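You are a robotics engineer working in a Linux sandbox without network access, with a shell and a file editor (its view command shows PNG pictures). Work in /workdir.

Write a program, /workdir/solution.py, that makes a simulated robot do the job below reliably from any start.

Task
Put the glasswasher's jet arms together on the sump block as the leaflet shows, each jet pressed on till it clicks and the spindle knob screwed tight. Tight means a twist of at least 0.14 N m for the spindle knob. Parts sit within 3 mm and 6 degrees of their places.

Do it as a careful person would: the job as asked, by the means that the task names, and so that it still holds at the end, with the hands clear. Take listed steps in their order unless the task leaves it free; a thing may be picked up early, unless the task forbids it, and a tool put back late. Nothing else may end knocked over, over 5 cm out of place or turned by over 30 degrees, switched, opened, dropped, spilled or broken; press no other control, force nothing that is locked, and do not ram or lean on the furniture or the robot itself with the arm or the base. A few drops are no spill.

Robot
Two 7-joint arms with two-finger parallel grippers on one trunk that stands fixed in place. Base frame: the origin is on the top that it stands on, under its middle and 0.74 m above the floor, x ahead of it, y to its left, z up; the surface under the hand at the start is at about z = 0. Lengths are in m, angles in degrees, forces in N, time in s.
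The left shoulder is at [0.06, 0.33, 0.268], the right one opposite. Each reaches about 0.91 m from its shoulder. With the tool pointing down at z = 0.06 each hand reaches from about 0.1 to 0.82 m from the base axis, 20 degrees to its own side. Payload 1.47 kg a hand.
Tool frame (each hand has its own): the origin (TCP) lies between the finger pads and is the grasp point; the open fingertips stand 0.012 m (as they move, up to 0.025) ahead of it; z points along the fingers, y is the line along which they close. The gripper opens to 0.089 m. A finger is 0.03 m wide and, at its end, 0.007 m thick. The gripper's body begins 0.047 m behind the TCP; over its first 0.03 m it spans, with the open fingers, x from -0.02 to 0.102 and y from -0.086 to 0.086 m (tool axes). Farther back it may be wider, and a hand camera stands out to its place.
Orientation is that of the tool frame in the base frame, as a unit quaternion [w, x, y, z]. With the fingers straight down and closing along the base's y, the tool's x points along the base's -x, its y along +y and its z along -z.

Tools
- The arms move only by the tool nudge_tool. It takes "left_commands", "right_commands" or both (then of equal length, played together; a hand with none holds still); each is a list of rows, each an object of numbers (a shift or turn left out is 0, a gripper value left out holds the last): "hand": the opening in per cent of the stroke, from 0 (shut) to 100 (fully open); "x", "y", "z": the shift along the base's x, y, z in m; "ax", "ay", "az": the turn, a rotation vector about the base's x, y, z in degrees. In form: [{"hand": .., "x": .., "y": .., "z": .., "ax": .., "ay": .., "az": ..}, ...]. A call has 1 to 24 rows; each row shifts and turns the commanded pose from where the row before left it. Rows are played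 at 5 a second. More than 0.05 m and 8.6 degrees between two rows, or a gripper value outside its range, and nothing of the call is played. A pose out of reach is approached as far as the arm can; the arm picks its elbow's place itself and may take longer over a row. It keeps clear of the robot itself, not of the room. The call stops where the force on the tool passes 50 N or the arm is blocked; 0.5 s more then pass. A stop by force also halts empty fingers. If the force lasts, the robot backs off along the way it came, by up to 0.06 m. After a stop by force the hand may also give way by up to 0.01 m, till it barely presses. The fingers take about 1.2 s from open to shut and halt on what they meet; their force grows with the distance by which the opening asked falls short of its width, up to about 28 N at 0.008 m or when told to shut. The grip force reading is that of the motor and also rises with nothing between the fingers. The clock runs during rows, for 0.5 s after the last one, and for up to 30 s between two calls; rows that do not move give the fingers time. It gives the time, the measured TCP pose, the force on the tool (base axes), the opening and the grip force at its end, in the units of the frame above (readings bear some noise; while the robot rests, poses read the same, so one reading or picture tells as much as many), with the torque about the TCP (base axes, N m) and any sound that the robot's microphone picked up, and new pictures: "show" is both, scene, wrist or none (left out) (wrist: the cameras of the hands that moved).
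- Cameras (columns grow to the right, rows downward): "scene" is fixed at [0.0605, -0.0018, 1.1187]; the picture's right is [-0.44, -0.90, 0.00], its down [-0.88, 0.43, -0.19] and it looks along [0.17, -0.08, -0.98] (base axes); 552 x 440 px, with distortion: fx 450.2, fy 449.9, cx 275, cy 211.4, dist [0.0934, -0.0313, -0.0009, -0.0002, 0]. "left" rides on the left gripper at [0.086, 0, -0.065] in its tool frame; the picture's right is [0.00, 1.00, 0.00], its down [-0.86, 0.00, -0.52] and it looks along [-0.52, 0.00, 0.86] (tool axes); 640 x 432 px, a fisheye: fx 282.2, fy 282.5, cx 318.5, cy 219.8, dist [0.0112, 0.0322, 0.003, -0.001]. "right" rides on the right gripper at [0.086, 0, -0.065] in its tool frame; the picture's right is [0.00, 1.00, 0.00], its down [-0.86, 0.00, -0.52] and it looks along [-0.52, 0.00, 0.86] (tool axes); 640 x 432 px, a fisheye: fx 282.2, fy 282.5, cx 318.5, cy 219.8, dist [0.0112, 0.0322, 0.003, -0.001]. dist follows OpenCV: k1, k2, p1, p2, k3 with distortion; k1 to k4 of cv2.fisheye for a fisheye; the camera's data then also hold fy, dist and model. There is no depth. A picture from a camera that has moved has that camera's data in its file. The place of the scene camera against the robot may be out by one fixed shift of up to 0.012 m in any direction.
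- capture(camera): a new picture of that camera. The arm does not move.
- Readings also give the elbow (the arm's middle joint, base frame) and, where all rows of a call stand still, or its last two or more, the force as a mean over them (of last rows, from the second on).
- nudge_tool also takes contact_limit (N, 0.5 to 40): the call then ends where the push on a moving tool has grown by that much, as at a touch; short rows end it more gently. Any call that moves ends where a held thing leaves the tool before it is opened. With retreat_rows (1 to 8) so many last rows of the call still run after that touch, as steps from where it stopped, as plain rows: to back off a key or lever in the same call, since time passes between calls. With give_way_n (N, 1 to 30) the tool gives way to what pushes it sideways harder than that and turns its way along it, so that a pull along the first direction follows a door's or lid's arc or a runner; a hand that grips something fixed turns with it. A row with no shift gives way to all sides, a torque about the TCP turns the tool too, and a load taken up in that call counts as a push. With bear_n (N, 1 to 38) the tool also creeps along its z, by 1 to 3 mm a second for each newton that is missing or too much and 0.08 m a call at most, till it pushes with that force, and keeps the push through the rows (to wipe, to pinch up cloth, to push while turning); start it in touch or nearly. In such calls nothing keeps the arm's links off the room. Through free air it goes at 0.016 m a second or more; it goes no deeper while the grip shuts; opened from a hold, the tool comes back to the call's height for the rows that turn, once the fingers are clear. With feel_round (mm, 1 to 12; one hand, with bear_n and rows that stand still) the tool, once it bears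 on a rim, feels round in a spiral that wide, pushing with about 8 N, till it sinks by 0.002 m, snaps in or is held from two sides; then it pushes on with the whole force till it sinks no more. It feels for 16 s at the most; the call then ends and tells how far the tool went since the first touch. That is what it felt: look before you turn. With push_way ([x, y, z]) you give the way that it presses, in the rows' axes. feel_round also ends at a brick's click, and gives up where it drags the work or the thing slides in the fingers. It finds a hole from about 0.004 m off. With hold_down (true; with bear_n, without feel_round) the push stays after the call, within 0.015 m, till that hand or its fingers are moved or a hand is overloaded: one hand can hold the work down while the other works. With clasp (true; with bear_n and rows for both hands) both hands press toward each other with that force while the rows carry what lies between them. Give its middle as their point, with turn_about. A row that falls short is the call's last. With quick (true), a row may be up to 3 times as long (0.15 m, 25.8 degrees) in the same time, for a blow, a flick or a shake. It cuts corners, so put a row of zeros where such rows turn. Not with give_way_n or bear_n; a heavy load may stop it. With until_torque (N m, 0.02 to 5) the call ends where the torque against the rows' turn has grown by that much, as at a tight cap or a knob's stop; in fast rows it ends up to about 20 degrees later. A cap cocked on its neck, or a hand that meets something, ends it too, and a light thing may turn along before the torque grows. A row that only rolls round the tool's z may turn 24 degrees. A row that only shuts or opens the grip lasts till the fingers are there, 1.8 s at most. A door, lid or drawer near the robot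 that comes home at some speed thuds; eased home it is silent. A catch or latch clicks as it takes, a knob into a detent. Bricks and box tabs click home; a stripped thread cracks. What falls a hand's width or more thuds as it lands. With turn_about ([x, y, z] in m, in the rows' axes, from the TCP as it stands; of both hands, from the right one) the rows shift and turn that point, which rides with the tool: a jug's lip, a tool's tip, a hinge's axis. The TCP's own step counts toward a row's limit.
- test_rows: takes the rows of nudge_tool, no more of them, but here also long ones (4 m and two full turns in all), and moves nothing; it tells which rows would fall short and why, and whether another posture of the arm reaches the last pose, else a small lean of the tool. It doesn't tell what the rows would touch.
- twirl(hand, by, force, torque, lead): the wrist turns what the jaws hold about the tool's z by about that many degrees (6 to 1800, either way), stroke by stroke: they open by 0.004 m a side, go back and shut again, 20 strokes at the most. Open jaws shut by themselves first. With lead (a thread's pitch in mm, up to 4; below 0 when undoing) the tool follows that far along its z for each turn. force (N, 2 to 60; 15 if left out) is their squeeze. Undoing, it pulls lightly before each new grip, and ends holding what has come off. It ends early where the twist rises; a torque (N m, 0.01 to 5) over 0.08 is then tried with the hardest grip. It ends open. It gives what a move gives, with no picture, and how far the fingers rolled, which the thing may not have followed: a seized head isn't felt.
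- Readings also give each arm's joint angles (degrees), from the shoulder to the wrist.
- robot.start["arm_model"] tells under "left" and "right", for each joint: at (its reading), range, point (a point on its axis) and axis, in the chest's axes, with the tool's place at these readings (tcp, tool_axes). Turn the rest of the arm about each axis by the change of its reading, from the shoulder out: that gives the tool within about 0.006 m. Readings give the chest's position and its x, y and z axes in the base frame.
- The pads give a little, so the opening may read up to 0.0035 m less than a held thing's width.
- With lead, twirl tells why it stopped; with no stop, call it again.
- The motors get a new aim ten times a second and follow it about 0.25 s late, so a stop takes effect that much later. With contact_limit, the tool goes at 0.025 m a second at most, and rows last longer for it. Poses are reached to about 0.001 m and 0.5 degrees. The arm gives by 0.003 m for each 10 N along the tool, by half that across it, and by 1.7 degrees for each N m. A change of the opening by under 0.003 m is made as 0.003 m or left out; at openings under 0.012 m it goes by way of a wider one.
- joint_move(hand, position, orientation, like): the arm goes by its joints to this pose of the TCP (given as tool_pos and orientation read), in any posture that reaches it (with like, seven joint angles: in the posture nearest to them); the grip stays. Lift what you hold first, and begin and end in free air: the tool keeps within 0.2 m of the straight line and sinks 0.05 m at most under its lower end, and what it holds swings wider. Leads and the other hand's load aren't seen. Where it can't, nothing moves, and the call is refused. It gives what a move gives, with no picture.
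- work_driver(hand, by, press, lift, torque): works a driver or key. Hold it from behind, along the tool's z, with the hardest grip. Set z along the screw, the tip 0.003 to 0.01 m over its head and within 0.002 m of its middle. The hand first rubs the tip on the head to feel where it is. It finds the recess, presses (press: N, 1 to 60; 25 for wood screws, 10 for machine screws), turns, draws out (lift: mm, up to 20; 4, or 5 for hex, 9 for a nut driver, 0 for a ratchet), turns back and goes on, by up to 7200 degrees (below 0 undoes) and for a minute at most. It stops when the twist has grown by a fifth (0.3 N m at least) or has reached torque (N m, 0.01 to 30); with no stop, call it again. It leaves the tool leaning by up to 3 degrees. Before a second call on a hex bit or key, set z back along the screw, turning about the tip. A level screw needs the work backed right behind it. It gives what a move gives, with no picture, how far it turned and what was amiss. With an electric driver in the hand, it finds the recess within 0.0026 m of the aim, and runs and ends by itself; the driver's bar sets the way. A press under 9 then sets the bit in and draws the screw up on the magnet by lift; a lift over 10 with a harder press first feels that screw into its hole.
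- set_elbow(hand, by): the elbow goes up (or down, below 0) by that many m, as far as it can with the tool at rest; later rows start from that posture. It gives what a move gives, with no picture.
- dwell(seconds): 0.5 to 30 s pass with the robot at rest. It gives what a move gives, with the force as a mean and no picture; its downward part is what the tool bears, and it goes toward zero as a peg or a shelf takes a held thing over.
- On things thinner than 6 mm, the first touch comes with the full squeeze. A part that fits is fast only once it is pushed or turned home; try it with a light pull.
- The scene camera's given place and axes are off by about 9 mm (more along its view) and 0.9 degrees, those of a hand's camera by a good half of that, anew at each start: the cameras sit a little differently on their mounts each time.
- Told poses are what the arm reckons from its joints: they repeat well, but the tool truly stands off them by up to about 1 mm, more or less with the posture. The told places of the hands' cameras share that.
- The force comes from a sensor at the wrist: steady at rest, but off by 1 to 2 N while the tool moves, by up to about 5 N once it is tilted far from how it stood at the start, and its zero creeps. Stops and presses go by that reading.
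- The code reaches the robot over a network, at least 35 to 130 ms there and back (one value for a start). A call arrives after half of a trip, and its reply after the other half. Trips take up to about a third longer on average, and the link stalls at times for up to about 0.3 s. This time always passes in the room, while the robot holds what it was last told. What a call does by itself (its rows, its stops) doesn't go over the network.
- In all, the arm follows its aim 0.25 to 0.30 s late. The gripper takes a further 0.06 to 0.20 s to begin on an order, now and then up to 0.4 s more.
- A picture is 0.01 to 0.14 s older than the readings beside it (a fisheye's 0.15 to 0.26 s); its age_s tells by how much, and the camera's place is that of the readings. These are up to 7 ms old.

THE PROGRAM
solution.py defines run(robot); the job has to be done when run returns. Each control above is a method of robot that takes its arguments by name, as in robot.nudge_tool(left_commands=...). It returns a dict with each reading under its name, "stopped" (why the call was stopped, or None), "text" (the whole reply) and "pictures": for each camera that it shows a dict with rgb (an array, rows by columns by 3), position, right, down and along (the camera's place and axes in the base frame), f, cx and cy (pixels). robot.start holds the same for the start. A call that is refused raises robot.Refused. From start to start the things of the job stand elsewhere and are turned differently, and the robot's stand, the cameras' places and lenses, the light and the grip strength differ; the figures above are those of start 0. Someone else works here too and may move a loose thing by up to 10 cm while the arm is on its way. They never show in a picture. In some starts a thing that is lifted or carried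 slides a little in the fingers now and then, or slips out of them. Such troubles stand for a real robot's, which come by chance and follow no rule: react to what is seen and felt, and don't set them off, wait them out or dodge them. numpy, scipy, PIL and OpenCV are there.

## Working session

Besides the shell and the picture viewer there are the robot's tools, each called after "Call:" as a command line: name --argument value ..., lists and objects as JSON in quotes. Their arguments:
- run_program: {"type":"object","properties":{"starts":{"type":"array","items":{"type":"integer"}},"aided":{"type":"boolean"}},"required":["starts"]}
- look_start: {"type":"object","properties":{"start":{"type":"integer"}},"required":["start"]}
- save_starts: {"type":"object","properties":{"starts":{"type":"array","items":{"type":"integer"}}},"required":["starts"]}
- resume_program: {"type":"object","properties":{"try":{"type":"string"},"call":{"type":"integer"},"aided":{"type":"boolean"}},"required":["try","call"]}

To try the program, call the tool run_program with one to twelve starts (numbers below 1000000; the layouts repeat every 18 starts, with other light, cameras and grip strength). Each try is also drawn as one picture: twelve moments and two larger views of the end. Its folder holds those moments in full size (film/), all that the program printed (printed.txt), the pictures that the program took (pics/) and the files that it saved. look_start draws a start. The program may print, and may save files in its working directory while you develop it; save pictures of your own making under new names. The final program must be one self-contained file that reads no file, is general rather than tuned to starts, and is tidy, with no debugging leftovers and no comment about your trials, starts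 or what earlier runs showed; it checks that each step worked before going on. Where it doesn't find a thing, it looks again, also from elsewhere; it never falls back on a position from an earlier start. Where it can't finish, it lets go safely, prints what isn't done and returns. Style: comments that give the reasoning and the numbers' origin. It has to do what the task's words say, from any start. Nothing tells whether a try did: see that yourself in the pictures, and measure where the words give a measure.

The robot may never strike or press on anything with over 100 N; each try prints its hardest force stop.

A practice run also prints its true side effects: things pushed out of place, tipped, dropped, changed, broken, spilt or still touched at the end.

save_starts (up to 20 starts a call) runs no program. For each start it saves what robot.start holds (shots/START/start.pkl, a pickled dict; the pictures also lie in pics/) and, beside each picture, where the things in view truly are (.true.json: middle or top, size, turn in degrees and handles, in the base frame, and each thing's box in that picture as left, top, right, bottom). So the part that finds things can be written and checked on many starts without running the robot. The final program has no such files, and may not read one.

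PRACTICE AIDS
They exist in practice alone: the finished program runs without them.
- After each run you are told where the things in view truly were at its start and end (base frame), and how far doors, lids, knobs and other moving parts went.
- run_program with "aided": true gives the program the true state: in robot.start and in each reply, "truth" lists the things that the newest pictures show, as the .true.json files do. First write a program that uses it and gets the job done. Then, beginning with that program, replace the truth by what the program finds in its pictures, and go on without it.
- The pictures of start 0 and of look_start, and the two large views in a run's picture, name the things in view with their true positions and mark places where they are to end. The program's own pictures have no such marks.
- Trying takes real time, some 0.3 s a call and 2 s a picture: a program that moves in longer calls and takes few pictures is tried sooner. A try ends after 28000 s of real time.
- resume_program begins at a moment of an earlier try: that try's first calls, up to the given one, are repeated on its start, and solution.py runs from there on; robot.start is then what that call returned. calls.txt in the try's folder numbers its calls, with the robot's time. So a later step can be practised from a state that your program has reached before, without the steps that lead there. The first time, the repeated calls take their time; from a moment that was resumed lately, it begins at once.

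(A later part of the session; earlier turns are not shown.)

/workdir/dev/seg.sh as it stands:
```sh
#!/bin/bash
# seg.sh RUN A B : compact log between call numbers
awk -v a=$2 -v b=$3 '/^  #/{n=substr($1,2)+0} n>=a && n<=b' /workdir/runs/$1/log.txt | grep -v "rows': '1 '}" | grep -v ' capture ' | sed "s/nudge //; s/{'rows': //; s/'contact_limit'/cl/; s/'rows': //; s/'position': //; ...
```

```bash
cd /workdir; W=200 dev/seg.sh 050_start150 100 340 | head -190
```

```text
 #100 r 1 hand=100 -> [329.5 -300.5 279.8] F[0.0 0.0 -0.4] w88.4 g0 
 #103 joint r {[0.3 -0.15 0.28] -> [299.8 -150.1 280.2] F[0.0 0.0 -0.3] w88.4 g0 
 #104 r 1 hand=100 -> [299.9 -150.1 280.1] F[0.0 0.1 -0.3] w88.4 g0 
 #107 joint r {[0.42 -0.42 0.28] -> [419.8 -420.8 280.1] F[-0.2 0.0 0.1] w88.4 g0 
 #108 r 1 hand=100 -> [419.5 -420.1 280.0] F[-0.1 0.0 -0.1] w88.4 g0 
FIT fit_block block d[2. 0.2 0. ] r[0. 0. 1.2] at [ 327.7 -217.3 0. ] yaw -89.8 worth 0.48 
SURVEY block [ 326 -217] -91; leaflet [ 507 -132] 0; wash arm [420 311] 80; rinse arm [335 248] 90; filter [ 606 -513]; blue jet [ 447 -188]; spindle knob [ 521 -435]; blue jet [447 -58]; slip ring [2
STEP 1 filter 0.068
 #111 joint r {[0.606 -0.512 0.29] -> [606.4 -512.4 289.9] F[0.1 0.5 0.2] w88.4 g0 
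 #112 r 1 hand=69 -> [605.5 -512.7 289.6] F[-0.5 0.1 0.0] w61.5 g0 
PICK filter right [ 0.606 -0.513 0. ] tilt 0 yaw -200 lean -0
 #114 r 5 x+0.1 z-197 -> [605.7 -512.7 92.2] F[0.1 0.4 -0.3] w61.1 g0 
FIT fit_loose filter d[-0.1 -1.4 0. ] r[0. 0. 0.] at [ 605.8 -513.9 0. ] yaw 0.0 worth 0.57 
FIT fit_loose filter d[-0.7 0.5 0. ] r[0. 0. 0.] at [ 605.8 -514.1 0. ] yaw 0.0 worth 0.57 
FIT fit_loose filter d[-0.1 -1.4 0. ] r[0. 0. 0.] at [ 605.8 -513.9 0. ] yaw 0.0 worth 0.57 
FIT fit_loose filter d[-3.7 -2.8 0. ] r[ 0.1 -0. -0. ] at [ 577.5 -515.4 22.3] yaw -0.1 worth 0.39 
FIT fit_loose filter d[-0.5 0.2 0. ] r[ 0.2 0. -0. ] at [ 581.5 -518.7 22.3] yaw 14.8 worth 0.30 
FIT fit_loose filter d[-0.4 -0.1 0. ] r[-0.8 0. 0.1] at [ 584.1 -525. 22.3] yaw 30.8 worth 0.25 
FIT fit_loose filter d[-11.6 4.6 0. ] r[-0.7 0. 0.1] at [ 576.8 -525.4 22.3] yaw 45.7 worth 0.37 
FIT fit_loose filter d[0.2 0.2 0. ] r[-0.1 0. 0. ] at [ 593.7 -533.7 22.3] yaw 60.1 worth 0.24 
FIT fit_loose filter d[-0.3 -0.1 0. ] r[-0.4 0. 0. ] at [ 599.2 -536.4 22.3] yaw 75.4 worth 0.31 
FIT fit_loose filter d[-0. -0.7 0. ] r[-0.5 0. 0. ] at [ 605.9 -537.9 22.3] yaw -269.5 worth 0.33 
FIT fit_loose filter d[-0.9 -0.2 0. ] r[ 0.9 -0. -0.1] at [ 611.4 -536.5 22.3] yaw -255.9 worth 0.29 
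FIT fit_loose filter d[-0.1 -0. 0. ] r[-0.5 0. 0. ] at [ 618.1 -533.9 22.3] yaw -239.5 worth 0.28 
FIT fit_loose filter d[0.1 0. 0. ] r[-0.9 0. 0.1] at [ 623.5 -530. 22.3] yaw -224.1 worth 0.26 
FIT fit_loose filter d[ 0.2 -0.5 0. ] r[ 1.3 0. -0.1] at [ 627.5 -525.4 22.3] yaw -211.3 worth 0.28 
FIT fit_loose filter d[ 0.1 -0.1 0. ] r[ 1. 0. -0.1] at [ 629.8 -519. 22.3] yaw -196.0 worth 0.25 
FIT fit_loose filter d[-0.4 0.5 0. ] r[-1.3 0. 0.1] at [ 630.1 -512. 22.3] yaw -178.7 worth 0.32 
FIT fit_loose filter d[-0.2 0.1 0. ] r[ 0.5 -0. -0. ] at [ 629.5 -506. 22.3] yaw -165.5 worth 0.31 
FIT fit_loose filter d[-0.8 0.6 0. ] r[-1.2 0. 0.1] at [ 626.4 -499.6 22.3] yaw -148.8 worth 0.23 
FIT fit_loose filter d[-0.2 -0.3 0. ] r[ 0.8 0. -0.1] at [ 623.2 -495.4 22.3] yaw -135.8 worth 0.22 
FIT fit_loose filter d[-1.7 -0.3 0. ] r[-1.1 0. 0.1] at [ 616.5 -491.5 22.3] yaw -118.9 worth 0.29 
FIT fit_loose filter d[-1.3 0.3 0. ] r[ 0. 0. -0.] at [ 610.9 -488.4 22.3] yaw -105.0 worth 0.27 
FIT fit_loose filter d[-0.4 0.1 0. ] r[-1.1 0. 0.1] at [ 605.5 -487.7 22.3] yaw -88.9 worth 0.29 
FIT fit_loose filter d[-1.1 0. 0. ] r[-1. 0. 0.1] at [ 598.4 -488.6 22.3] yaw -74.0 worth 0.28 
FIT fit_loose filter d[-0.8 -0.4 0. ] r[-1.1 0. 0.1] at [ 592.7 -491.5 22.3] yaw -58.9 worth 0.26 
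FIT fit_loose filter d[0.4 0.3 0. ] r[ 1.1 0. -0.1] at [ 588.8 -494.8 22.3] yaw -46.1 worth 0.33 
FIT fit_loose filter d[-0.8 -3.1 0. ] r[ 1.3 0. -0.1] at [ 583.7 -503.3 22.3] yaw -31.3 worth 0.34 
FIT fit_loose filter d[ 0.2 -0.3 0. ] r[-0.2 0. 0. ] at [ 582.2 -506.4 22.3] yaw -14.8 worth 0.28 
FIT fit_loose filter d[ 0.8 -0.1 0. ] r[0. 0. 0.] at [ 606.7 -512.7 49.5] yaw 0.0 worth 0.26 
 #118 r 1 x-0.1 y-1.4 z-15.5 -> [605.4 -514.2 78.0] F[-0.3 0.4 -0.2] w61.5 g0 
 #119 r {cl: 5 1 z-22.5 -> [605.4 -514.2 54.8] F[-0.1 0.1 0.1] w61.5 g0 
 #120 r 1 hand=0 -> [605.6 -514.2 55.1] F[-0.1 0.1 0.3] w49.6 g27 
 #121 r 6 x-0.1 z+235 -> [605.5 -513.8 289.0] F[0.1 0.1 -0.4] w49.6 g27 
 #122 joint r {[0.324 -0.286 0.29] -> [323.2 -285.2 288.8] F[-0.3 0.2 -0.4] w49.6 g27 
FIT check_load filter d[0.5 0. 0. ] r[0. 0. 0.] at [ 324. -285.6 234.4] yaw -121.0 worth 0.63 
FIT rival filter d[0.4 0.1 0.1] r[0. 0. 0.] at [ 324.1 -285.5 234.5] yaw -121.0 worth 0.64 
FIT measure_block block d[1.1 1.6 0. ] r[0. 0. 0.8] at [ 326.8 -215.9 0. ] yaw -90.2 worth 0.38 
 #126 r 5 x+1.7 y+0.7 z-183.9 -> [324.6 -285.5 105.8] F[-0.3 0.4 -0.7] w49.6 g28 
FIT check_load filter d[-0.1 0.2 0. ] r[0. 0. 0.] at [ 325. -285.9 51.1] yaw -121.2 worth 0.62 
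FIT rival filter d[-0.5 0.1 0.4] r[0. 0. 0.] at [ 325.1 -285.5 51.5] yaw -121.2 worth 0.57 
FIT measure_block block d[0.5 0. 0. ] r[0. 0. 0.6] at [ 326.3 -217.4 0. ] yaw -89.7 worth 0.33 
 #129 r 1 x+1 y+0.1 z-15 az-0.2 -> [325.7 -285.2 91.0] F[-0.2 0.2 -0.3] w49.6 g27 
 #130 r {cl: 4 1 z-28.9 -> [326.0 -285.3 63.1] F[-0.1 0.3 0.5] w49.6 g27 row 1: TOUCH 
 #131 r 1 hand=68 -> [326.0 -285.3 63.0] F[-0.1 0.3 0.2] w60.5 g0 
 #132 r 2 x-0.3 z+60 -> [325.4 -285.4 122.7] F[-0.3 0.3 -0.2] w60.5 g0 
FIT shows_seated filter d[-0.4 1.2 1.3] r[0. 0. 0.] at [ 326.3 -284.3 9.3] yaw -89.7 worth 0.67 
 #135 r 5 x-0.7 z+166.9 -> [325.1 -285.5 290.6] F[0.0 0.1 -0.2] w60.5 g0 
STATE 1 after call 135 time 183.9
STEP 2 slip ring 0
 #136 joint r {[0.279 0.034 0.29] -> [279.9 33.7 290.6] F[-0.1 0.4 -0.4] w60.5 g0 
 #137 r 1 hand=52 -> [278.5 34.4 290.6] F[0.0 -0.1 -0.3] w46.4 g0 
PICK slip ring right [0.279 0.034 0. ] tilt 0 yaw -120 lean -0
 #139 r 5 z-195.3 -> [279.2 34.0 94.1] F[-0.2 0.0 -0.1] w46.4 g0 
FIT fit_loose slip ring d[0.3 1.5 0. ] r[0. 0. 0.] at [279.5 35.9 0. ] yaw 0.0 worth 0.87 
FIT rate_by_outline slip ring d[1.2 1.6 0. ] r[0. 0. 0.] at [279.5 35.8 0. ] yaw 0.0 worth 0.87 
FIT rate_by_outline slip ring d[-0.8 0.8 0. ] r[0. 0. 0.] at [284.6 45.5 17. ] yaw -126.0 worth 0.29 
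 #143 r 2 x+0.3 y+1.5 z-56.4 -> [279.2 36.1 38.1] F[0.1 0.3 -0.1] w46.4 g0 
 #144 r {cl: 5 1 z-12.6 -> [280.1 35.8 25.5] F[0.0 0.0 0.0] w46.4 g0 
 #145 r 1 hand=0 -> [279.9 35.8 25.6] F[0.0 0.0 0.3] w33.2 g28 
 #146 r 7 z+264.3 -> [279.1 34.8 290.2] F[0.0 0.1 -0.6] w33.2 g28 
 #147 joint r {[0.326 -0.217 0.29] -> [326.0 -218.2 289.9] F[-0.2 0.3 -0.6] w33.2 g28 
 #150 r 3 x-18.8 y-7.3 z-88.4 az+0.2 -> [307.6 -224.3 201.8] F[-0.1 -0.3 -0.4] w33.2 g28 
FIT check_load slip ring d[ 1.2 -0. 0. ] r[0. 0. 0.] at [ 306.1 -224.8 176. ] yaw -159.6 worth 0.78 
FIT rival slip ring d[ 1.3 -0. -0.1] r[0. 0. 0.] at [ 306.1 -224.8 175.9] yaw -159.6 worth 0.74 
FIT measure_block block d[-0.5 0. 0. ] r[0. 0. 0.] at [ 325.8 -217.4 0. ] yaw -89.7 worth 0.68 
 #153 r 1 x+19.5 y+7.4 z-15 az-0.1 -> [327.2 -217.4 186.4] F[-0.4 0.0 -0.5] w33.2 g28 
 #154 r {cl: 4 2 z-73.8 -> [326.7 -216.7 112.5] F[-0.1 -0.1 -0.5] w33.2 g28 
 #155 r 1 hand=50 -> [326.7 -216.7 112.5] F[0.0 -0.2 -0.3] w44.1 g0 
 #156 r 2 x+0.1 y+0.3 z+60 -> [326.5 -217.0 173.0] F[-0.2 0.2 -0.4] w44.1 g0 
FIT shows_seated slip ring d[2.4 0.6 2.2] r[0. 0. 0.] at [ 327.8 -216.7 68.2] yaw -89.7 worth 0.71 
 #159 r 3 y+0.2 z+117.2 -> [326.6 -216.4 290.1] F[0.2 0.2 -0.6] w44.1 g0 
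STATE 2 after call 159 time 209.0
STEP 3 wash arm 0
 #160 joint r {[0.322 -0.43 0.311] -> [322.1 -431.0 310.0] F[0.1 0.4 -0.3] w44.1 g0 
 #161 joint r {[0.174 -0.575 0.33] -> [174.7 -574.9 329.9] F[0.1 0.2 -0.5] w44.1 g0 
 #162 joint l {[0.411 0.137 0.33] -> [411.3 137.8 330.5] F[-0.5 0.5 0.0] w88.4 g0 
 #163 joint l {[0.231 -0.18 0.29] -> [231.6 -179.8 289.7] F[-1.0 0.2 0.0] w88.4 g0 
 #164 l 1 hand=31 -> [230.5 -179.8 289.8] F[-0.9 0.3 -0.2] w27.3 g0 
PICK red jet left [ 0.13 -0.264 0. ] tilt 0 yaw -140 lean 28
 #166 l 6 x-72.8 y-61.1 z-189.9 -> [157.6 -240.8 99.7] F[-1.2 0.6 0.0] w27.3 g0 
FIT fit_loose red jet d[-3.2 -1.4 0. ] r[0. 0. 0.] at [ 126.9 -265.4 0. ] yaw 0.0 worth 0.86 
FIT rate_by_outline red jet d[1.1 0.7 0. ] r[0. 0. 0.] at [ 126.9 -265.4 0. ] yaw 0.0 worth 0.85 
FIT rate_by_outline red jet d[0.5 0.3 0. ] r[0. 0. 0.] at [ 122.3 -268.6 7.8] yaw 36.0 worth 0.45 
FIT rate_by_outline red jet d[-0.1 -0.1 0. ] r[0. 0. 0.] at [ 122.6 -268.4 12.5] yaw 36.0 worth 0.45 
FIT rate_by_outline red jet d[0.2 0.1 0. ] r[0. 0. 0.] at [ 129.8 -262.9 17.1] yaw 0.0 worth 0.44 
 #169 test_rows left 2 x-29.3 y-23.3 z-68: left hand would fall short: row 2 (row 2: the arm would meet the robots body; short by 0.023 m and 0.0 degrees; no clear posture reaches the last pose from h
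 #170 l 6 x+72.8 y+61.1 z+189.9 -> [230.3 -178.9 289.7] F[-1.2 0.1 -0.2] w27.3 g0 
 #171 joint l {[0.227 -0.181 0.29] -> [227.1 -180.8 289.7] F[-0.8 0.2 0.1] w27.3 g0 
 #172 l 1 hand=31 -> [227.2 -180.7 289.8] F[-0.8 0.4 0.1] w27.3 g0 
 #173 test_rows left 8 x-98.9 y-83 z-257.9: left hand would fall short: row 8 (row 8: the arm would meet the robots body; short by 0.026 m and 0.0 degrees; no clear posture reaches the last pose from 
 #174 joint l {[0.228 -0.181 0.29] -> [227.7 -180.9 290.1] F[-0.9 0.4 -0.1] w27.3 g0 
 #175 l 1 hand=31 -> [227.4 -180.9 289.9] F[-0.9 0.4 -0.2] w27.3 g0 
 #176 test_rows left 8 x-98.7 y-82.9 z-257.8: left hand would fall short: row 8 (row 8: the arm would meet the robots body; short by 0.027 m and 0.0 degrees; no clear posture reaches the last pose fro
 #177 joint l {[0.408 0.133 0.327] -> [408.4 131.6 327.6] F[-0.6 0.2 -0.1] w27.3 g0 
 #178 joint l {[0.314 0.422 0.33] -> [313.8 421.8 330.6] F[-0.1 -0.1 -0.2] w27.3 g0 
 #179 joint r {[0.303 -0.38 0.304] -> [303.2 -380.5 303.7] F[-0.1 -0.1 -0.1] w44.1 g0 
 #180 joint r {[0.228 -0.181 0.29] -> [227.4 -181.6 290.1] F[0.4 0.0 -0.1] w44.1 g0 
 #181 r 1 hand=31 -> [227.3 -181.6 290.1] F[-0.1 0.1 -0.4] w27.3 g0 
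 #182 test_rows right 8 x-98.7 y-82.8 z-257.8: right hand would fall short: row 8 (row 8: the arm would meet the robots body; short by 0.03 m and 0.0 degrees; no clear posture reaches the last pose fr
 #183 joint r {[0.302 -0.381 0.304] -> [302.3 -380.1 304.1] F[0.0 0.0 -0.3] w27.3 g0 
 #184 joint r {[0.174 -0.575 0.33] -> [174.5 -575.0 329.9] F[0.1 0.1 -0.2] w27.3 g0 
 #185 joint l {[0.39 0.122 0.319] -> [390.6 123.0 319.5] F[-0.8 0.5 0.0] w27.3 g0 
 #186 joint l {[0.236 -0.174 0.29] -> [235.7 -173.8 289.6] F[-1.9 0.7 -0.2] w27.3 g0 
 #187 l 1 hand=31 -> [236.6 -172.6 289.7] F[-1.4 0.5 -0.3] w27.3 g0 
PICK red jet left [ 0.127 -0.265 0. ] tilt 0 yaw 40 lean -55
 #189 l 6 x-73.6 y-61.7 z-192 -> [162.8 -235.0 98.6] F[-0.9 1.1 -0.2] w27.3 g0 
FIT fit_loose red jet d[-1.9 -1.2 0. ] r[0. 0. 0.] at [ 125. -266.6 0. ] yaw 0.0 worth 0.87 
FIT rate_by_outline red jet d[0.6 0.4 0. ] r[0. 0. 0.] at [ 125. -266.6 0. ] yaw 0.0 worth 0.89 
FIT rate_by_outline red jet d[-0.5 -0.5 0. ] r[0. 0. 0.] at [ 117.8 -270.8 7.8] yaw 30.0 worth 0.50 
FIT rate_by_outline red jet d[ 1.1 -0. 0. ] r[0. 0. 0.] at [ 130.8 -264.3 12.5] yaw -156.0 worth 0.59 
FIT rate_by_outline red jet d[0.5 0.2 0. ] r[0. 0. 0.] at [ 126.2 -265.6 17.1] yaw 0.0 worth 0.79 
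 #192 test_rows left 2 x-28 y-23.1 z-68: left hand would fall short: row 2 (row 2: the arm would meet the robots body; short by 0.014 m and 0.0 degrees; another posture of the arm reaches the last pos
 #193 l 6 x+73.6 y+61.7 z+192 -> [235.5 -174.0 289.0] F[-1.4 0.5 -0.1] w27.3 g0 
 #194 joint l {[0.225 -0.182 0.29] -> [225.3 -182.2 289.8] F[-0.7 0.3 -0.2] w27.3 g0 
 #195 l 1 hand=31 -> [225.8 -182.2 289.7] F[-1.0 0.4 -0.2] w27.3 g0 
 #196 test_rows left 8 x-98.8 y-83 z-257.9: left hand would fall short: row 8 (row 8: the arm would meet the robots body; short by 0.032 m and 0.0 degrees; no clear posture reaches the last pose from 
 #197 joint l {[0.226 -0.182 0.29] -> [225.8 -181.9 290.3] F[-1.0 0.3 -0.1] w27.3 g0 
 #198 l 1 hand=31 -> [225.8 -181.9 290.2] F[-0.9 0.3 -0.2] w27.3 g0 
 #199 test_rows left 8 x-98.7 y-82.9 z-257.8: left hand would fall short: row 8 (row 8: the arm would meet the robots body; short by 0.031 m and 0.0 degrees; no clear posture reaches the last pose fro
 #200 joint l {[0.408 0.132 0.328] -> [407.5 131.0 327.4] F[-0.6 0.2 0.0] w27.3 g0 
 #201 joint l {[0.314 0.422 0.33] -> [314.2 422.1 330.3] F[-0.2 -0.2 0.0] w27.3 g0 
 #202 joint r {[0.302 -0.38 0.304] -> [302.1 -380.1 303.3] F[-0.1 0.1 -0.2] w27.3 g0 
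 #203 joint r {[0.226 -0.182 0.29] -> [225.4 -181.6 290.0] F[0.2 0.2 0.0] w27.3 g0 
 #204 r 1 hand=31 -> [225.6 -182.1 289.8] F[0.2 -0.2 -0.1] w27.3 g0 
 #205 test_rows right 8 x-98.7 y-82.8 z-257.8: right hand would fall short: row 8 (row 8: the arm would meet the robots body; short by 0.035 m and 0.0 degrees; no clear posture reaches the last pose f
 #206 joint r {[0.301 -0.38 0.304] -> [301.4 -381.2 303.7] F[0.0 0.0 0.1] w27.3 g0 
 #207 joint r {[0.174 -0.575 0.33] -> [175.2 -574.5 329.6] F[0.5 0.3 -0.4] w27.3 g0 
 #208 joint l {[0.391 0.122 0.319] -> [390.6 122.4 318.5] F[-0.7 0.6 0.0] w27.3 g0 
 #209 joint l {[0.234 -0.175 0.29] -> [233.3 -174.8 289.9] F[-1.5 0.3 0.0] w27.3 g0 
 #210 l 1 hand=31 -> [233.8 -174.3 289.9] F[-1.4 0.4 -0.3] w27.3 g0 
 #211 test_rows left 8 x-99.6 y-83.6 z-260: left hand would fall short: row 8 (row 8: the arm would meet the robots body; short by 0.014 m and 0.0 degrees; another posture of the arm reaches the last 
 #212 joint l {[0.225 -0.182 0.29] -> [225.8 -181.8 289.7] F[-0.9 0.4 0.0] w27.3 g0 
 #213 l 1 hand=31 -> [225.8 -181.7 289.7] F[-0.9 0.3 0.0] w27.3 g0 
 #214 test_rows left 8 x-98.8 y-83 z-257.9: left hand would fall short: row 8 (row 8: the arm would meet the robots body; short by 0.03 m and 0.0 degrees; no clear posture reaches the last pose from h
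 #215 joint l {[0.226 -0.182 0.29] -> [224.9 -182.5 290.3] F[-1.0 0.5 0.1] w27.3 g0 
 #216 l 1 hand=31 -> [225.0 -182.4 290.2] F[-0.9 0.4 0.0] w27.3 g0 
 #217 test_rows left 8 x-98.7 y-82.9 z-257.8: left hand would fall short: row 8 (row 8: the arm would meet the robots body; short by 0.033 m and 0.0 degrees; no clear posture reaches the last pose fro
 #218 joint l {[0.407 0.131 0.328] -> [407.3 132.3 327.9] F[-0.5 0.2 -0.1] w27.3 g0 
 #219 joint l {[0.314 0.422 0.33] -> [314.1 422.0 330.1] F[0.0 0.0 0.0] w27.3 g0 
 #220 joint r {[0.302 -0.379 0.304] -> [301.9 -379.8 303.6] F[-0.3 0.2 0.2] w27.3 g0 
 #221 joint r {[0.226 -0.182 0.29] -> [225.0 -182.6 290.1] F[0.2 0.0 0.3] w27.3 g0 
 #222 r 1 hand=31 -> [225.4 -183.1 290.0] F[0.1 0.1 0.3] w27.3 g0 
 #223 test_rows right 8 x-98.7 y-82.8 z-257.8: right hand would fall short: row 8 (row 8: the arm would meet the robots body; short by 0.035 m and 0.0 degrees; no clear posture reaches the last pose f
 #224 joint r {[0.301 -0.38 0.304] -> [301.0 -380.2 303.9] F[0.2 0.1 0.0] w27.3 g0 
 #225 joint r {[0.174 -0.575 0.33] -> [173.9 -574.4 330.2] F[-0.4 0.5 -0.1] w27.3 g0 
 #226 joint l {[0.39 0.122 0.319] -> [391.1 120.8 318.5] F[-0.6 0.6 0.0] w27.3 g0 
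 #227 joint l {[0.234 -0.175 0.29] -> [234.4 -175.4 290.4] F[-1.3 0.6 -0.2] w27.3 g0 
 #228 l 1 hand=31 -> [234.5 -175.4 290.4] F[-1.3 0.6 -0.2] w27.3 g0 
 #229 test_rows left 8 x-99.6 y-83.6 z-260: left hand would fall short: row 8 (row 8: the arm would meet the robots body; short by 0.015 m and 0.0 degrees; another posture of the arm reaches the last 
Trouble: no hand can take the part.
 #230 joint l {[0.35 0.25 0.28] -> [349.5 250.5 280.4] F[-0.1 0.0 0.1] w27.3 g0 
 #231 l 1 hand=100 -> [349.6 249.8 279.5] F[-0.3 0.0 -0.2] w88.8 g0 
 #234 joint l {[0.45 0.1 0.28] -> [450.1 99.6 280.1] F[0.0 0.1 -0.1] w88.8 g0 
 #235 l 1 hand=100 -> [449.9 99.9 280.2] F[-0.2 0.1 0.1] w88.8 g0 
 #238 joint l {[0.42 0.22 0.28] -> [419.4 220.2 280.2] F[-0.1 -0.1 -0.1] w88.8 g0 
 #239 l 1 hand=100 -> [419.5 220.1 280.1] F[0.0 0.0 -0.1] w88.8 g0 
 #242 joint l {[0.3 0.05 0.28] -> [300.7 51.0 279.8] F[-0.1 0.0 -0.1] w88.8 g0 
 #243 l 1 hand=100 -> [299.5 49.8 279.8] F[0.0 0.2 0.0] w88.8 g0 
 #246 joint l {[0.33 0.05 0.28] -> [330.0 49.3 279.7] F[-0.1 0.0 -0.1] w88.8 g0 
 #247 l 1 hand=100 -> [330.0 49.4 279.7] F[-0.3 0.0 -0.1] w88.8 g0 
 #250 joint l {[0.314 0.422 0.33] -> [313.8 421.9 330.1] F[0.0 0.2 0.1] w88.8 g0 
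 #251 joint r {[0.33 -0.45 0.28] -> [329.4 -450.2 280.6] F[0.2 0.0 -0.4] w27.3 g0 
 #252 r 1 hand=100 -> [329.4 -450.1 280.5] F[-0.2 0.0 -0.2] w88.8 g0 
 #255 joint r {[0.33 -0.3 0.28] -> [330.3 -300.1 279.8] F[0.0 -0.5 -0.2] w88.8 g0 
 #256 r 1 hand=100 -> [330.3 -300.1 279.8] F[-0.1 -0.3 -0.2] w88.8 g0 
 #259 joint r {[0.3 -0.15 0.28] -> [299.2 -150.2 280.1] F[-0.3 -0.1 -0.2] w88.8 g0 
 #260 r 1 hand=100 -> [300.3 -150.1 280.2] F[-0.2 0.0 -0.1] w88.8 g0 
 #263 joint r {[0.42 -0.42 0.28] -> [419.9 -419.2 280.0] F[-0.1 0.2 -0.1] w88.8 g0 
 #264 r 1 hand=100 -> [419.9 -419.3 279.9] F[0.0 0.1 -0.1] w88.8 g0 
FIT fit_block block d[ 2.1 -1.4 0. ] r[ 0. 0. -0.4] at [ 327.5 -218.7 0. ] yaw -90.0 worth 0.58 
SURVEY block [ 325 -217] -90; leaflet [ 507 -132] 0; wash arm [421 309] 80; rinse arm [337 245] 89; blue jet [ 447 -187]; spacer [ 307 -376]; spindle knob [ 522 -432]; blue jet [235 -25]; blue jet [44
STEP 3 wash arm 0
 #267 joint r {[0.174 -0.575 0.33] -> [173.5 -574.5 330.0] F[0.0 -0.1 -0.5] w88.8 g0 
 #268 joint l {[0.411 0.137 0.33] -> [411.3 137.1 330.0] F[-0.5 0.4 0.1] w88.8 g0 
 #269 joint l {[0.231 -0.18 0.29] -> [230.1 -180.2 289.9] F[-0.8 0.1 0.4] w88.8 g0 
 #270 l 1 hand=31 -> [230.5 -179.5 289.7] F[-0.8 0.5 -0.1] w27.9 g0 
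PICK red jet left [ 0.13 -0.264 0. ] tilt 0 yaw -140 lean 28
 #272 l 6 x-72.8 y-61.1 z-189.9 -> [157.8 -241.4 99.6] F[-1.0 0.1 0.2] w27.9 g0 
FIT fit_loose red jet d[-3.5 -0.8 0. ] r[0. 0. 0.] at [ 126.7 -265.3 0. ] yaw 0.0 worth 0.76 
```

```bash
cd /workdir; cat src/j_job.py
```

```text
# ------------------------------------------------------------------------------------- the job

# Where each hand looks from, 0.28 m up: x, y and the way its camera faces. Together they show all
# that the hands can reach. The second round looks past whatever hid a part from the first.
LOOKOUTS = (
    {"left": ((0.35, 0.25, 90), (0.45, 0.10, 0), (0.42, 0.22, 180), (0.30, 0.05, 180), (0.33, 0.05, -90)),
     "right": ((0.33, -0.45, -90), (0.42, -0.20, 0), (0.33, -0.30, 90), (0.30, -0.15, 180),
               (0.42, -0.42, 180))},
    {"left": ((0.40, 0.35, 135), (0.45, 0.28, 45), (0.20, 0.08, -135), (0.45, 0.00, -135)),
     "right": ((0.42, -0.40, -45), (0.20, -0.55, -135), (0.20, -0.08, 135), (0.45, -0.30, 135))})

ATTEMPTS = 6


class Job:
    def __init__(self, robot):
        self.robot = robot
        self.hands = [Hand(robot, side) for side in ("left", "right")]
        self.scene = Scene(self.hands)

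    # -- getting about

    def route(self, hand, posture, obstacles):
        """Postures that lead to this one clear of the obstacles, or None."""
        arm, obstacles = hand.arm, obstacles[obstacles[:, 2] > 0.1]
        boxes = np.vstack([gripper_boxes(hand.width)] + ([load_box(hand.load)] if hand.load else []))

        def room(joints):
            return min(clearance(obstacles, *arm.forward(joints)[:2], boxes),
                       arm_clearance(obstacles, arm, joints))

        def havens(joints):
            """Postures with the same roll in which the wrist has room: drawn in, or out in front."""
            return [[np.r_[joints[0], inner, joints[6]]], [np.r_[joints[0] / 2, joints[1:]]],
                    [np.r_[0, inner, joints[6]]]]

        inner = arm.solve(vec(arm.shoulder[:2] + (0.27, 0), 0.33), pointing_down(180))[1:6]
        start, least = hand.joints, min(0.02, room(hand.joints) - 0.002, room(posture) - 0.002)
        if room(posture) < 0.002:
            return None
        for vias in sorted((a + b for a, b in product([[]] + havens(start), [[]] + havens(posture))), key=len):
            legs = list(zip([start] + vias, vias + [posture]))
            if all(room(joints) >= least for a, b in legs for joints in np.linspace(a, b, 14)):
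                # A swing has to keep near the straight line, so a long one is made in parts.
                return [joints for a, b in legs
                        for joints in np.linspace(a, b, 2 + int(abs(a[0] - b[0]) / 1.2))[1:]]
        return None

    def swing(self, hand, posture, obstacles):
        if np.abs(hand.joints - posture).max() < 0.02:
            return True
        route = [posture] if obstacles is None else self.route(hand, posture, obstacles)
        return route is not None and all(hand.swing(joints) for joints in route)

    def travel(self, hand, posture):
        """Parks the other arm and goes to a posture at travel height; tells whether it got there."""
        scene, idle = self.scene, self.scene.other(hand)
        # Before the first look nothing is known, but nothing on the bench is as high as the hands.
        if scene.fixed is None:
            return self.swing(idle, scene.parked[idle], None) and self.swing(hand, posture, None)
        self.swing(idle, scene.parked[idle], scene.obstacles(idle))
        return self.swing(hand, posture, scene.obstacles(hand))

    def go_over(self, ways):
        """Travels to the first of the approaches that the robot accepts, and gives it."""
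        refused = []
        for way in ways:
            # What the robot refuses at one pose, it also refuses within 5 cm and 25 degrees of it.
            if any(way.hand is other.hand and apart(way.pos, other.pos) < 0.05
                   and np.trace(way.rot.T @ other.rot) > 2.8 for other in refused):
                continue
            if self.travel(way.hand, way.posture):
                if not way.hand.load:
                    way.hand.set_opening(way.opening)
                if way.hand.reaches((way.pos, way.rot)):
                    return way
            refused.append(way)
            if len(refused) == 8:
                break
        return None

    def rise(self, hand):
        """Draws a hand back along its own axis to travel height."""
        posture = posture_over(hand.arm, *hand.aim)
        if hand.pos[2] < TRAVEL_HEIGHTS[-1] - 0.005:
            top = hand.arm.forward(posture)[0] if posture is not None else vec(hand.pos[:2], 0.25)
            hand.try_move(top)

    # -- looking

    def look_round(self, lookouts):
        """Pictures from the lookouts. The first round also calibrates each hand's camera."""
        views, first = [], self.scene.fixed is None
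        for hand in self.hands:
            own = []
            for (x, y, yaw), opening in zip(lookouts[hand.side], (1, 0.55, 0.25, 1, 1)):
                posture = hand.arm.solve(vec(x, y, 0.28), pointing_down(yaw))
                if posture is not None and self.travel(hand, posture):
                    hand.set_opening(STROKE * (opening if first else 1))
                    own.append(hand.look())
            if first:
                hand.mount = calibrate(own)
                for view in own:
                    view.set_mount(hand.mount)
            views += own
        return views

    def survey(self):
        """Finds the block and all the loose parts, looking again from elsewhere if need be."""
        scene, views = self.scene, []
        for lookouts in LOOKOUTS:
            views += self.look_round(lookouts)
            found = scene.find_all(views)
            if found and not scene.missing():
                return
        if not found:
            raise Trouble("the sump block or the leaflet is not to be seen")

    def check_load(self, hand, view):
        """Measures how the load sits between the fingers; gives the picture of what lies beyond."""
        held, axes = hand.held(), turn("z", yaw_of(hand.rot))
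        turns = (0, 0, 0) if isinstance(held.kind, Round) else (0, 0.5, 2)
        seen, worth = fit_thing([view], held, (0.002, 0.0004, 0, *turns), axes=axes)
        slid, rival = fit_thing([view], held, (0.002, 0.0004, 0.002, *turns),
                                ((0, 0.005, 0.001), (2, 0.006, 0.001)), axes)
        # One picture tells the height too poorly to fit a part by, so one that has slid is taken anew.
        if rival > max(1.9 * worth, 0.4):
            hand.hold(slid)
            raise Trouble(f"the {held.kind.name} has slid in the fingers")
        if max(worth, rival) < 0.3:
            raise Trouble(f"the {held.kind.name} sits askew in the fingers")
        hand.hold(seen)
        return view.past([seen])

    def measure_block(self, view, edges=edges_of, span=0.006):
        turns = 1 if edges is edges_of else 0
        return fit_thing([view.past(view.screens + self.scene.fitted())], self.scene.block,
                         (0.002, 0.002, 0, 0, 0, turns), span and ((0, span, 0.001), (1, span, 0.001)), edges=edges)

    def measure_arm(self, step, view, swing):
        """Measures how a mounted arm is turned, which it does freely; gives the arm as it stands."""
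        scene, seat = self.scene, self.scene.seat(step)
        arm, worth = fit_thing([view.past(view.screens + scene.fitted(step))], seat,
                               (0.001, 0.002, 0, 0, 0, 3), axes=seat.rot,
                               search=((1, 0.003, 0.001), (5, swing, swing / 12)))
        if worth < 0.3:
            raise Trouble(f"the {step.kind.name} is not where it was")
        scene.turned[step] += wrap(arm.yaw - seat.yaw)
        return arm

    def check_block(self, view):
        """Makes sure from travel height that the block still stands where it stood."""
        block, worth = self.measure_block(view, span=0)
        if worth < 0.2:
            raise Trouble("the block is not where it was")
        self.scene.note_yaw(block.yaw)

    def shows_seated(self, view, step):
        turns = 0 if isinstance(step.kind, Round) else 2
        return fit_thing([view.past(self.scene.fitted())], self.scene.seat(step), (0.001, 0.001, 0.001, 0, 0, turns),
                         ((0, 0.003, 0.001), (1, 0.003, 0.001)))[1] > 0.3

    # -- taking and leaving

    def pick(self, part, way):
        """Takes a part, unless a close look calls for a new plan; tells whether it did."""
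        hand, kind = way.hand, part.kind
        grip = 0 if part.fallen else kind.grip
        # With the fingertips 7 cm up nothing on the bench can touch them, even if it has moved.
        hand.move(way.back(0.07 - grip), way.rot)
        seen = find_again(hand.look(), part)
        if not seen:
            raise Trouble(f"the {kind.name} is not where it was")
        same = seen.rot[:, 2] @ part.rot[:, 2] > math.cos(math.radians(15))
        spin = turn("z", wrap(seen.yaw - part.yaw, 180 if isinstance(kind, JetArm) else 360))
        way.pos, way.rot = seen.pos + spin @ (way.pos - part.pos), spin @ way.rot
        part.pos, part.rot = seen.pos, seen.rot
        if not same or not hand.reaches((way.pos, way.rot)):
            self.rise(hand)
            return False
        if not part.fallen:
            part.rot = turn("z", yaw_of(way.rot))       # its x is taken to run along the camera's view
        hand.lean = round(lean_of(way.rot))
        rise = surface(part)[:, 2].max() + 0.005 - grip
        # A rolled hand has to slide in along its fingers, since one of them goes under the part.
        hand.move(way.pos - rise * way.rot[:, 2] if abs(way.rot[2, 1]) > 0.1 else way.back(rise), way.rot)
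        hand.straddle(way.pos, way.rot, kind)
        hand.set_opening(0)
        # The pads give, so a held thing reads up to 3.5 mm narrower; a fallen one may also turn.
        width = girth(part, hand.pos, hand.rot)
        if not (width / 3 if part.fallen else width - 0.005) < hand.width < width + 0.003:
            hand.set_opening(max(way.opening, hand.width + 0.006))
            raise Trouble(f"the fingers did not close on the {kind.name} as they should")
        self.scene.loose.remove(part)
        hand.hold(part)
        hand.load.pos[1] -= hand.load.middle[1]     # the jaws centre it
        self.rise(hand)
        return True

    def let_go(self, hand):
        part, hand.load = hand.held(), None
        hand.set_opening(hand.width + 0.011)
        return part

    def set_down(self, hand, lean, holds):
        """Leaves the load where one of the `holds` can take it, or else where this hand can."""
        way = self.go_over(way for takers in (holds, [(hand, 0)]) if takers
                           for way in self.scene.ways_to_set_down(hand, lean, takers))
        if not way:
            raise Trouble(f"there is no free place for the {hand.load.kind.name}")
        # A load that has slid may hang lower than it is thought to.
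        hand.move(way.back(0.025), way.rot)
        hand.move(way.pos + 0.018 * UP)
        hand.lower(0.020, 3, step=0.002)
        self.scene.loose.append(settled(self.let_go(hand)))
        self.rise(hand)

    def follow(self, plans, holds):
        """Follows the first plan that the robot accepts; gives the hand if that keeps the part."""
        for part, ways, landing in plans:
            way = self.go_over(ways)
            if way:
                if self.pick(part, way) and landing is not None:
                    self.set_down(way.hand, landing, holds)
                return way.hand if way.hand.load else None
        raise Trouble("no hand can take the part")

    def fetch(self, step):
        """Takes a part for this step in such a way that it can be fitted; gives the hand."""
        holds = self.scene.holds_for(step)
        if not holds or not self.scene.parts(step.kind):
            raise Trouble(f"no {step.kind.name} is to be seen" if holds else "no hand reaches the seat")
        # A part that has landed upside down has to be turned three times.
        for _ in range(8):
            hand = self.follow(self.scene.plans_to_fetch(step, holds), holds)
            if hand:
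                return hand
        raise Trouble(f"the {step.kind.name} does not come to stand where a hand can take it")

    # -- fitting

    def pose_for(self, hand, step, pos, yaw=None):
        """The tool's pose with the load's foot at a place, tilted as its step needs it."""
        tilt = self.scene.tilt(step)
        yaw = bearing(tilt.T @ hand.held().rot[:, 0]) if yaw is None else yaw
        return tool_pose(hand.load, pos, yaw, tilt)

    def bring(self, hand, step, pos, yaw=None):
        hand.move(*self.pose_for(hand, step, pos, yaw))

    def bring_near(self, hand, step, pos, offsets):
        """Takes the load off a place by the first offset, ahead and to the left, that has room."""
        obstacles, boxes = self.scene.obstacles(hand), gripper_boxes(hand.width)
        for offset in offsets:
            pose = self.pose_for(hand, step, pos + turn("z", yaw_of(hand.rot)) @ vec(offset, 0))
            if clearance(obstacles, *pose, boxes) > 0.005 and hand.reaches(pose):
                return hand.move(*pose)
        return self.bring(hand, step, pos)

    def sink(self, hand, level):
        """Lowers the load till its foot is on `level`, feeling for the way where it catches."""
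        start = hand.pos
        for _ in range(4):
            hand.lower(hand.held().pos[2] - level + 0.001, 4)
            if hand.held().pos[2] > level + 0.003:
                hand.play([{}] * 3, bear_n=10, feel_round=3, push_way=[0, 0, -1])
            # The hole is never that far from where it was seen: the load has slipped off instead.
            if apart(hand.pos, start) > 0.006:
                break
            if hand.held().pos[2] < level + 0.003:
                return
        raise Trouble(f"the {hand.load.kind.name} does not go in")

    def put_in_well(self, hand, step):
        scene = self.scene
        self.check_block(self.check_load(hand, hand.look()))
        self.bring(hand, step, vec(scene.seat(step).pos[:2], step.entry + 0.02))
        block, worth = self.measure_block(self.check_load(hand, hand.look()))
        if worth > 0.25:
            scene.block = block
        self.bring(hand, step, vec(scene.seat(step).pos[:2], step.entry + 0.005))
        self.sink(hand, step.level)

    def slip_on_spindle(self, hand, step):
        scene, is_arm = self.scene, isinstance(step.kind, JetArm)
        # The load would hide the spindle, so it is first held ahead of it or, if long, beside it.
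        self.bring_near(hand, step, vec(scene.block.pos[:2], step.entry + 0.02),
                        [(0.02, 0)] * (not is_arm) + [(0.02, 0.035), (0.02, -0.035)])
        block, worth = self.measure_block(self.check_load(hand, hand.look()), spindle_edges, 0.004)
        if worth < 0.4:
            raise Trouble("the spindle is not where it was")
        scene.block, yaw = block, hand.held().yaw
        if is_arm:
            yaw += wrap(scene.seat(step).yaw - yaw, 180)
        self.bring(hand, step, vec(block.pos[:2], step.entry + 0.005), yaw)
        self.sink(hand, step.release)
        # The part has half a millimetre of play, so it tells the spindle's place better than a look.
        scene.block.pos = hand.held().pos * (1, 1, 0)

    def tighten(self, step):
        """Screws the knob down from the start of its thread."""
        scene = self.scene
        way = self.go_over(scene.ways_to_twirl(step))
        if not way:
            raise Trouble("no hand reaches the spindle knob")
        hand, halfway = way.hand, (step.level + step.release) / 2
        hand.move(way.back(0.06), way.rot)
        if fit_thing([hand.look()], standing(KNOB, vec(scene.block.pos[:2], halfway)),
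                     (0.001, 0.001, 0.003, 0, 0, 0), ((2, 0.007, 0.001),))[1] < 0.35:
            scene.done.remove(step)
            raise Trouble("the spindle knob is not on the spindle")
        hand.move(way.back(0.02))
        for _ in range(6):
            # From 4 mm lower the pads hold the knob however far down it is, and in one call they
            # do not follow it down as far as the slip ring.
            hand.straddle(way.pos - 0.004 * UP, hand.aim[1], KNOB)
            # The job asks for 0.14 N m, and the wrist's reading is good to about 0.04. The thread
            # is M8, with 1.25 mm a turn, and takes about six turns.
            if hand.twirl(torque=0.24, lead=1.25):
                break
        else:
            raise Trouble("the spindle knob does not get tight")
        # A jammed thread feels tight as well, so a touch on its top has to show that it is down.
        hand.move(way.back(0.022))
        hand.set_opening(0)
        hand.lower(0.02, 3, step=0.002)
        if hand.pos[2] - tip_lead(0) - KNOB.height > halfway:
            raise Trouble("the spindle knob has jammed on its thread")
        self.rise(hand)

    def find_nipple(self, hand, step):
        """Looks at the nipple from close by; gives the place where the jet's foot belongs."""
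        scene = self.scene
        # Held over its neighbours and a little ahead, the jet hides nothing of the nipple.
        self.bring_near(hand, step, scene.seat(step).pos + 0.024 * UP, [(0.012, 0)])
        view = self.check_load(hand, hand.look())
        arm = find_crescent(view, self.measure_arm(step.arm, view, 3), step.x)
        near, worth = fit_thing([view.past(view.screens + scene.fitted(step.arm) + [scene.spindle()])], arm,
                                (0.0005, 0.001, 0, 0, 0, 0), axes=arm.rot,
                                edges=lambda thing, view: nipple_edges(thing, step.x, view))
        return (near if worth > 0.35 else arm).carry(vec(step.x, 0, arm.kind.height))

    def press_on(self, hand, step):
        """Puts a jet over its nipple and presses as hard as the grip bears."""
        view = self.check_load(hand, hand.look())
        self.check_block(view)
        self.measure_arm(step.arm, view, 15)
        # Across the arm a picture is exact; along it, it may miss by as much as the socket allows.
        for along in (0, 0.0015, -0.0015):
            foot = self.find_nipple(hand, step) + along * self.scene.seat(step).rot[:, 0]
            self.bring(hand, step, foot + 0.020 * UP)
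            self.bring(hand, step, foot + 0.009 * UP)
            depth = hand.held().pos[2] - step.release
            # At about 24 N the jet would slide between the pads.
            snapped, sunk = hand.press_home(depth + 0.002, 16)
            if snapped:
                self.scene.clicked.append(step)
            # Over the nipple it ends within 2 mm of its seat; on top of it, 5 mm or more.
            if snapped or abs(depth - sunk) < 0.003:
                return
            hand.move(vec(hand.aim[0][:2], hand.aim[0][2] + sunk + 0.011))
        raise Trouble(f"the {step.kind.name} does not go over its nipple")

    def tamp(self, step):
        """Presses a jet that sits on its nipple home with the shut fingertips."""
        scene = self.scene
        way = self.go_over(scene.ways_to_tamp(step))
        if not way:
            raise Trouble(f"no hand reaches the {step.kind.name}")
        hand, planned = way.hand, scene.seat(step)
        self.measure_arm(step.arm, hand.look(), 15)
        over = way.pos + (step.level - step.release + 0.008) * UP
        for _ in range(3):
            hand.move(over + 0.02 * UP + scene.seat(step).pos - planned.pos, way.rot)
            jet, worth = fit_thing([hand.look()], scene.seat(step), (0.002, 0.002, 0.001, 0, 0, 0),
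                                   ((0, 0.004, 0.001), (1, 0.004, 0.001)))
            if worth < 0.35:
                scene.done.remove(step)
                raise Trouble(f"the {step.kind.name} has come off its nipple")
            hand.set_opening(0)
            hand.move(over + (jet.pos - planned.pos) * (1, 1, 0))
            # Clicks take up to about 30 N, and at 45 N the robot counts its arm as blocked.
            if hand.press_home(step.level - step.release + 0.010, 38)[0]:
                scene.clicked.append(step)
                return self.rise(hand)
            hand.move(hand.aim[0] + 0.025 * UP)
            hand.set_opening(way.opening)
        raise Trouble(f"the {step.kind.name} does not click")

    def clear_ahead(self, step):
        """Before an arm goes on, moves the parts that it would hang over."""
        for part in self.scene.in_the_way(step) if isinstance(step.kind, JetArm) else ():
            holds = self.scene.holds_for([later for later in STEPS if later.kind is part.kind][-1])
            for _ in range(3):
                if holds and part in self.scene.loose:
                    self.follow(self.scene.plans_to_shift(part), holds)

    def put_on(self, hand, step):
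        way = self.go_over(self.scene.ways_to_seat(step, hand, hand.load))
        if not way:
            raise HeldUp(f"the {step.kind.name} cannot be brought to its seat")
        if step.arm:
            self.press_on(hand, step)
        elif step.kind in WELLS:
            self.put_in_well(hand, step)
        else:
            self.slip_on_spindle(hand, step)

    def place(self, step):
        scene = self.scene
        self.clear_ahead(step)
        hand = self.fetch(step)
        try:
            self.put_on(hand, step)
        except HeldUp:
            scene.barred.add((step, hand, hand.lean))
            raise
        self.let_go(hand)
        hand.try_move(hand.aim[0] + 0.06 * way_out(hand.rot))
        # What counts for a jet is its click, and the knob is looked at when it is tightened.
        seated = step.arm or step.kind is KNOB or self.shows_seated(hand.look(), step)
        self.rise(hand)
        if not (seated or self.shows_seated(hand.look(), step)):
            raise Trouble(f"the {step.kind.name} has not stayed on its seat")
        scene.done.append(step)

    def fit(self, step):
        if step not in self.scene.done:
            self.place(step)
        if step.kind is KNOB:
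            self.tighten(step)
        elif step.arm and step not in self.scene.clicked:
            self.tamp(step)

    def square(self, step):
        """Turns a mounted arm back to its place by closing the fingers on one end."""
        scene = self.scene
        # The outermost jets are 3 mm off their places once the arm is 1.4 degrees off its own.
        for allowed in (0.5, 0.7, 0.9, 1.1, 1.3):
            way = self.go_over(scene.ways_to_straddle(step))
            if not way:
                raise Trouble(f"no hand reaches the {step.kind.name}")
            hand = way.hand
            view = hand.look()
            self.check_block(view)
            off = wrap(self.measure_arm(step, view, 15).yaw - scene.block.yaw - step.yaw, 180)
            if abs(off) < allowed:
                return
            hand.move(way.back(0.04), way.rot)
            arm = self.measure_arm(step, hand.look(), 3)
            arm.rot = turn("z", -off) @ arm.rot
            pos = way.pos - arm.local(way.pos)[1] * arm.rot[:, 1]
            hand.move(pos + 0.035 * UP)
            if hand.try_move(pos, contact_limit=4):
                hand.set_opening(0)
                hand.set_opening(way.opening)
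                scene.turned[step] -= off
            self.rise(hand)
        raise Trouble(f"the {step.kind.name} does not stay in its place")

    # -- the whole

    def free_hands(self):
        for hand in self.hands:
            self.rise(hand)
            if hand.load:
                self.set_down(hand, hand.lean, [])

    def insist(self, action, step):
        """Tries a step again after trouble, each time with empty hands and a fresh look round."""
        for attempt in range(ATTEMPTS):
            try:
                if attempt or not self.scene.block:
                    self.free_hands()
                    self.survey()
                action(step)
                return True
            except (Trouble, self.robot.Refused) as trouble:
                print(f"Trouble: {trouble}.")
        return False

    def retire(self):
        """Leaves both hands empty and folded away."""
        try:
            self.free_hands()
        except Trouble as trouble:
            print(f"Trouble: {trouble}.")
        for hand in self.hands if self.scene.block else ():
            self.swing(hand, self.scene.parked[hand], self.scene.obstacles(hand))

    def carry_out(self):
        tasks = [(self.fit, step) for step in STEPS] + [(self.square, WASH), (self.square, RINSE)]
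        while tasks and self.insist(*tasks[0]):
            del tasks[0]
        self.retire()
        left = ", ".join(f"{action.__name__} the {step.kind.name}" for action, step in tasks)
        print(f"Not done: {left}." if tasks else "The jet arms are put together.")


def run(robot):
    Job(robot).carry_out()
```

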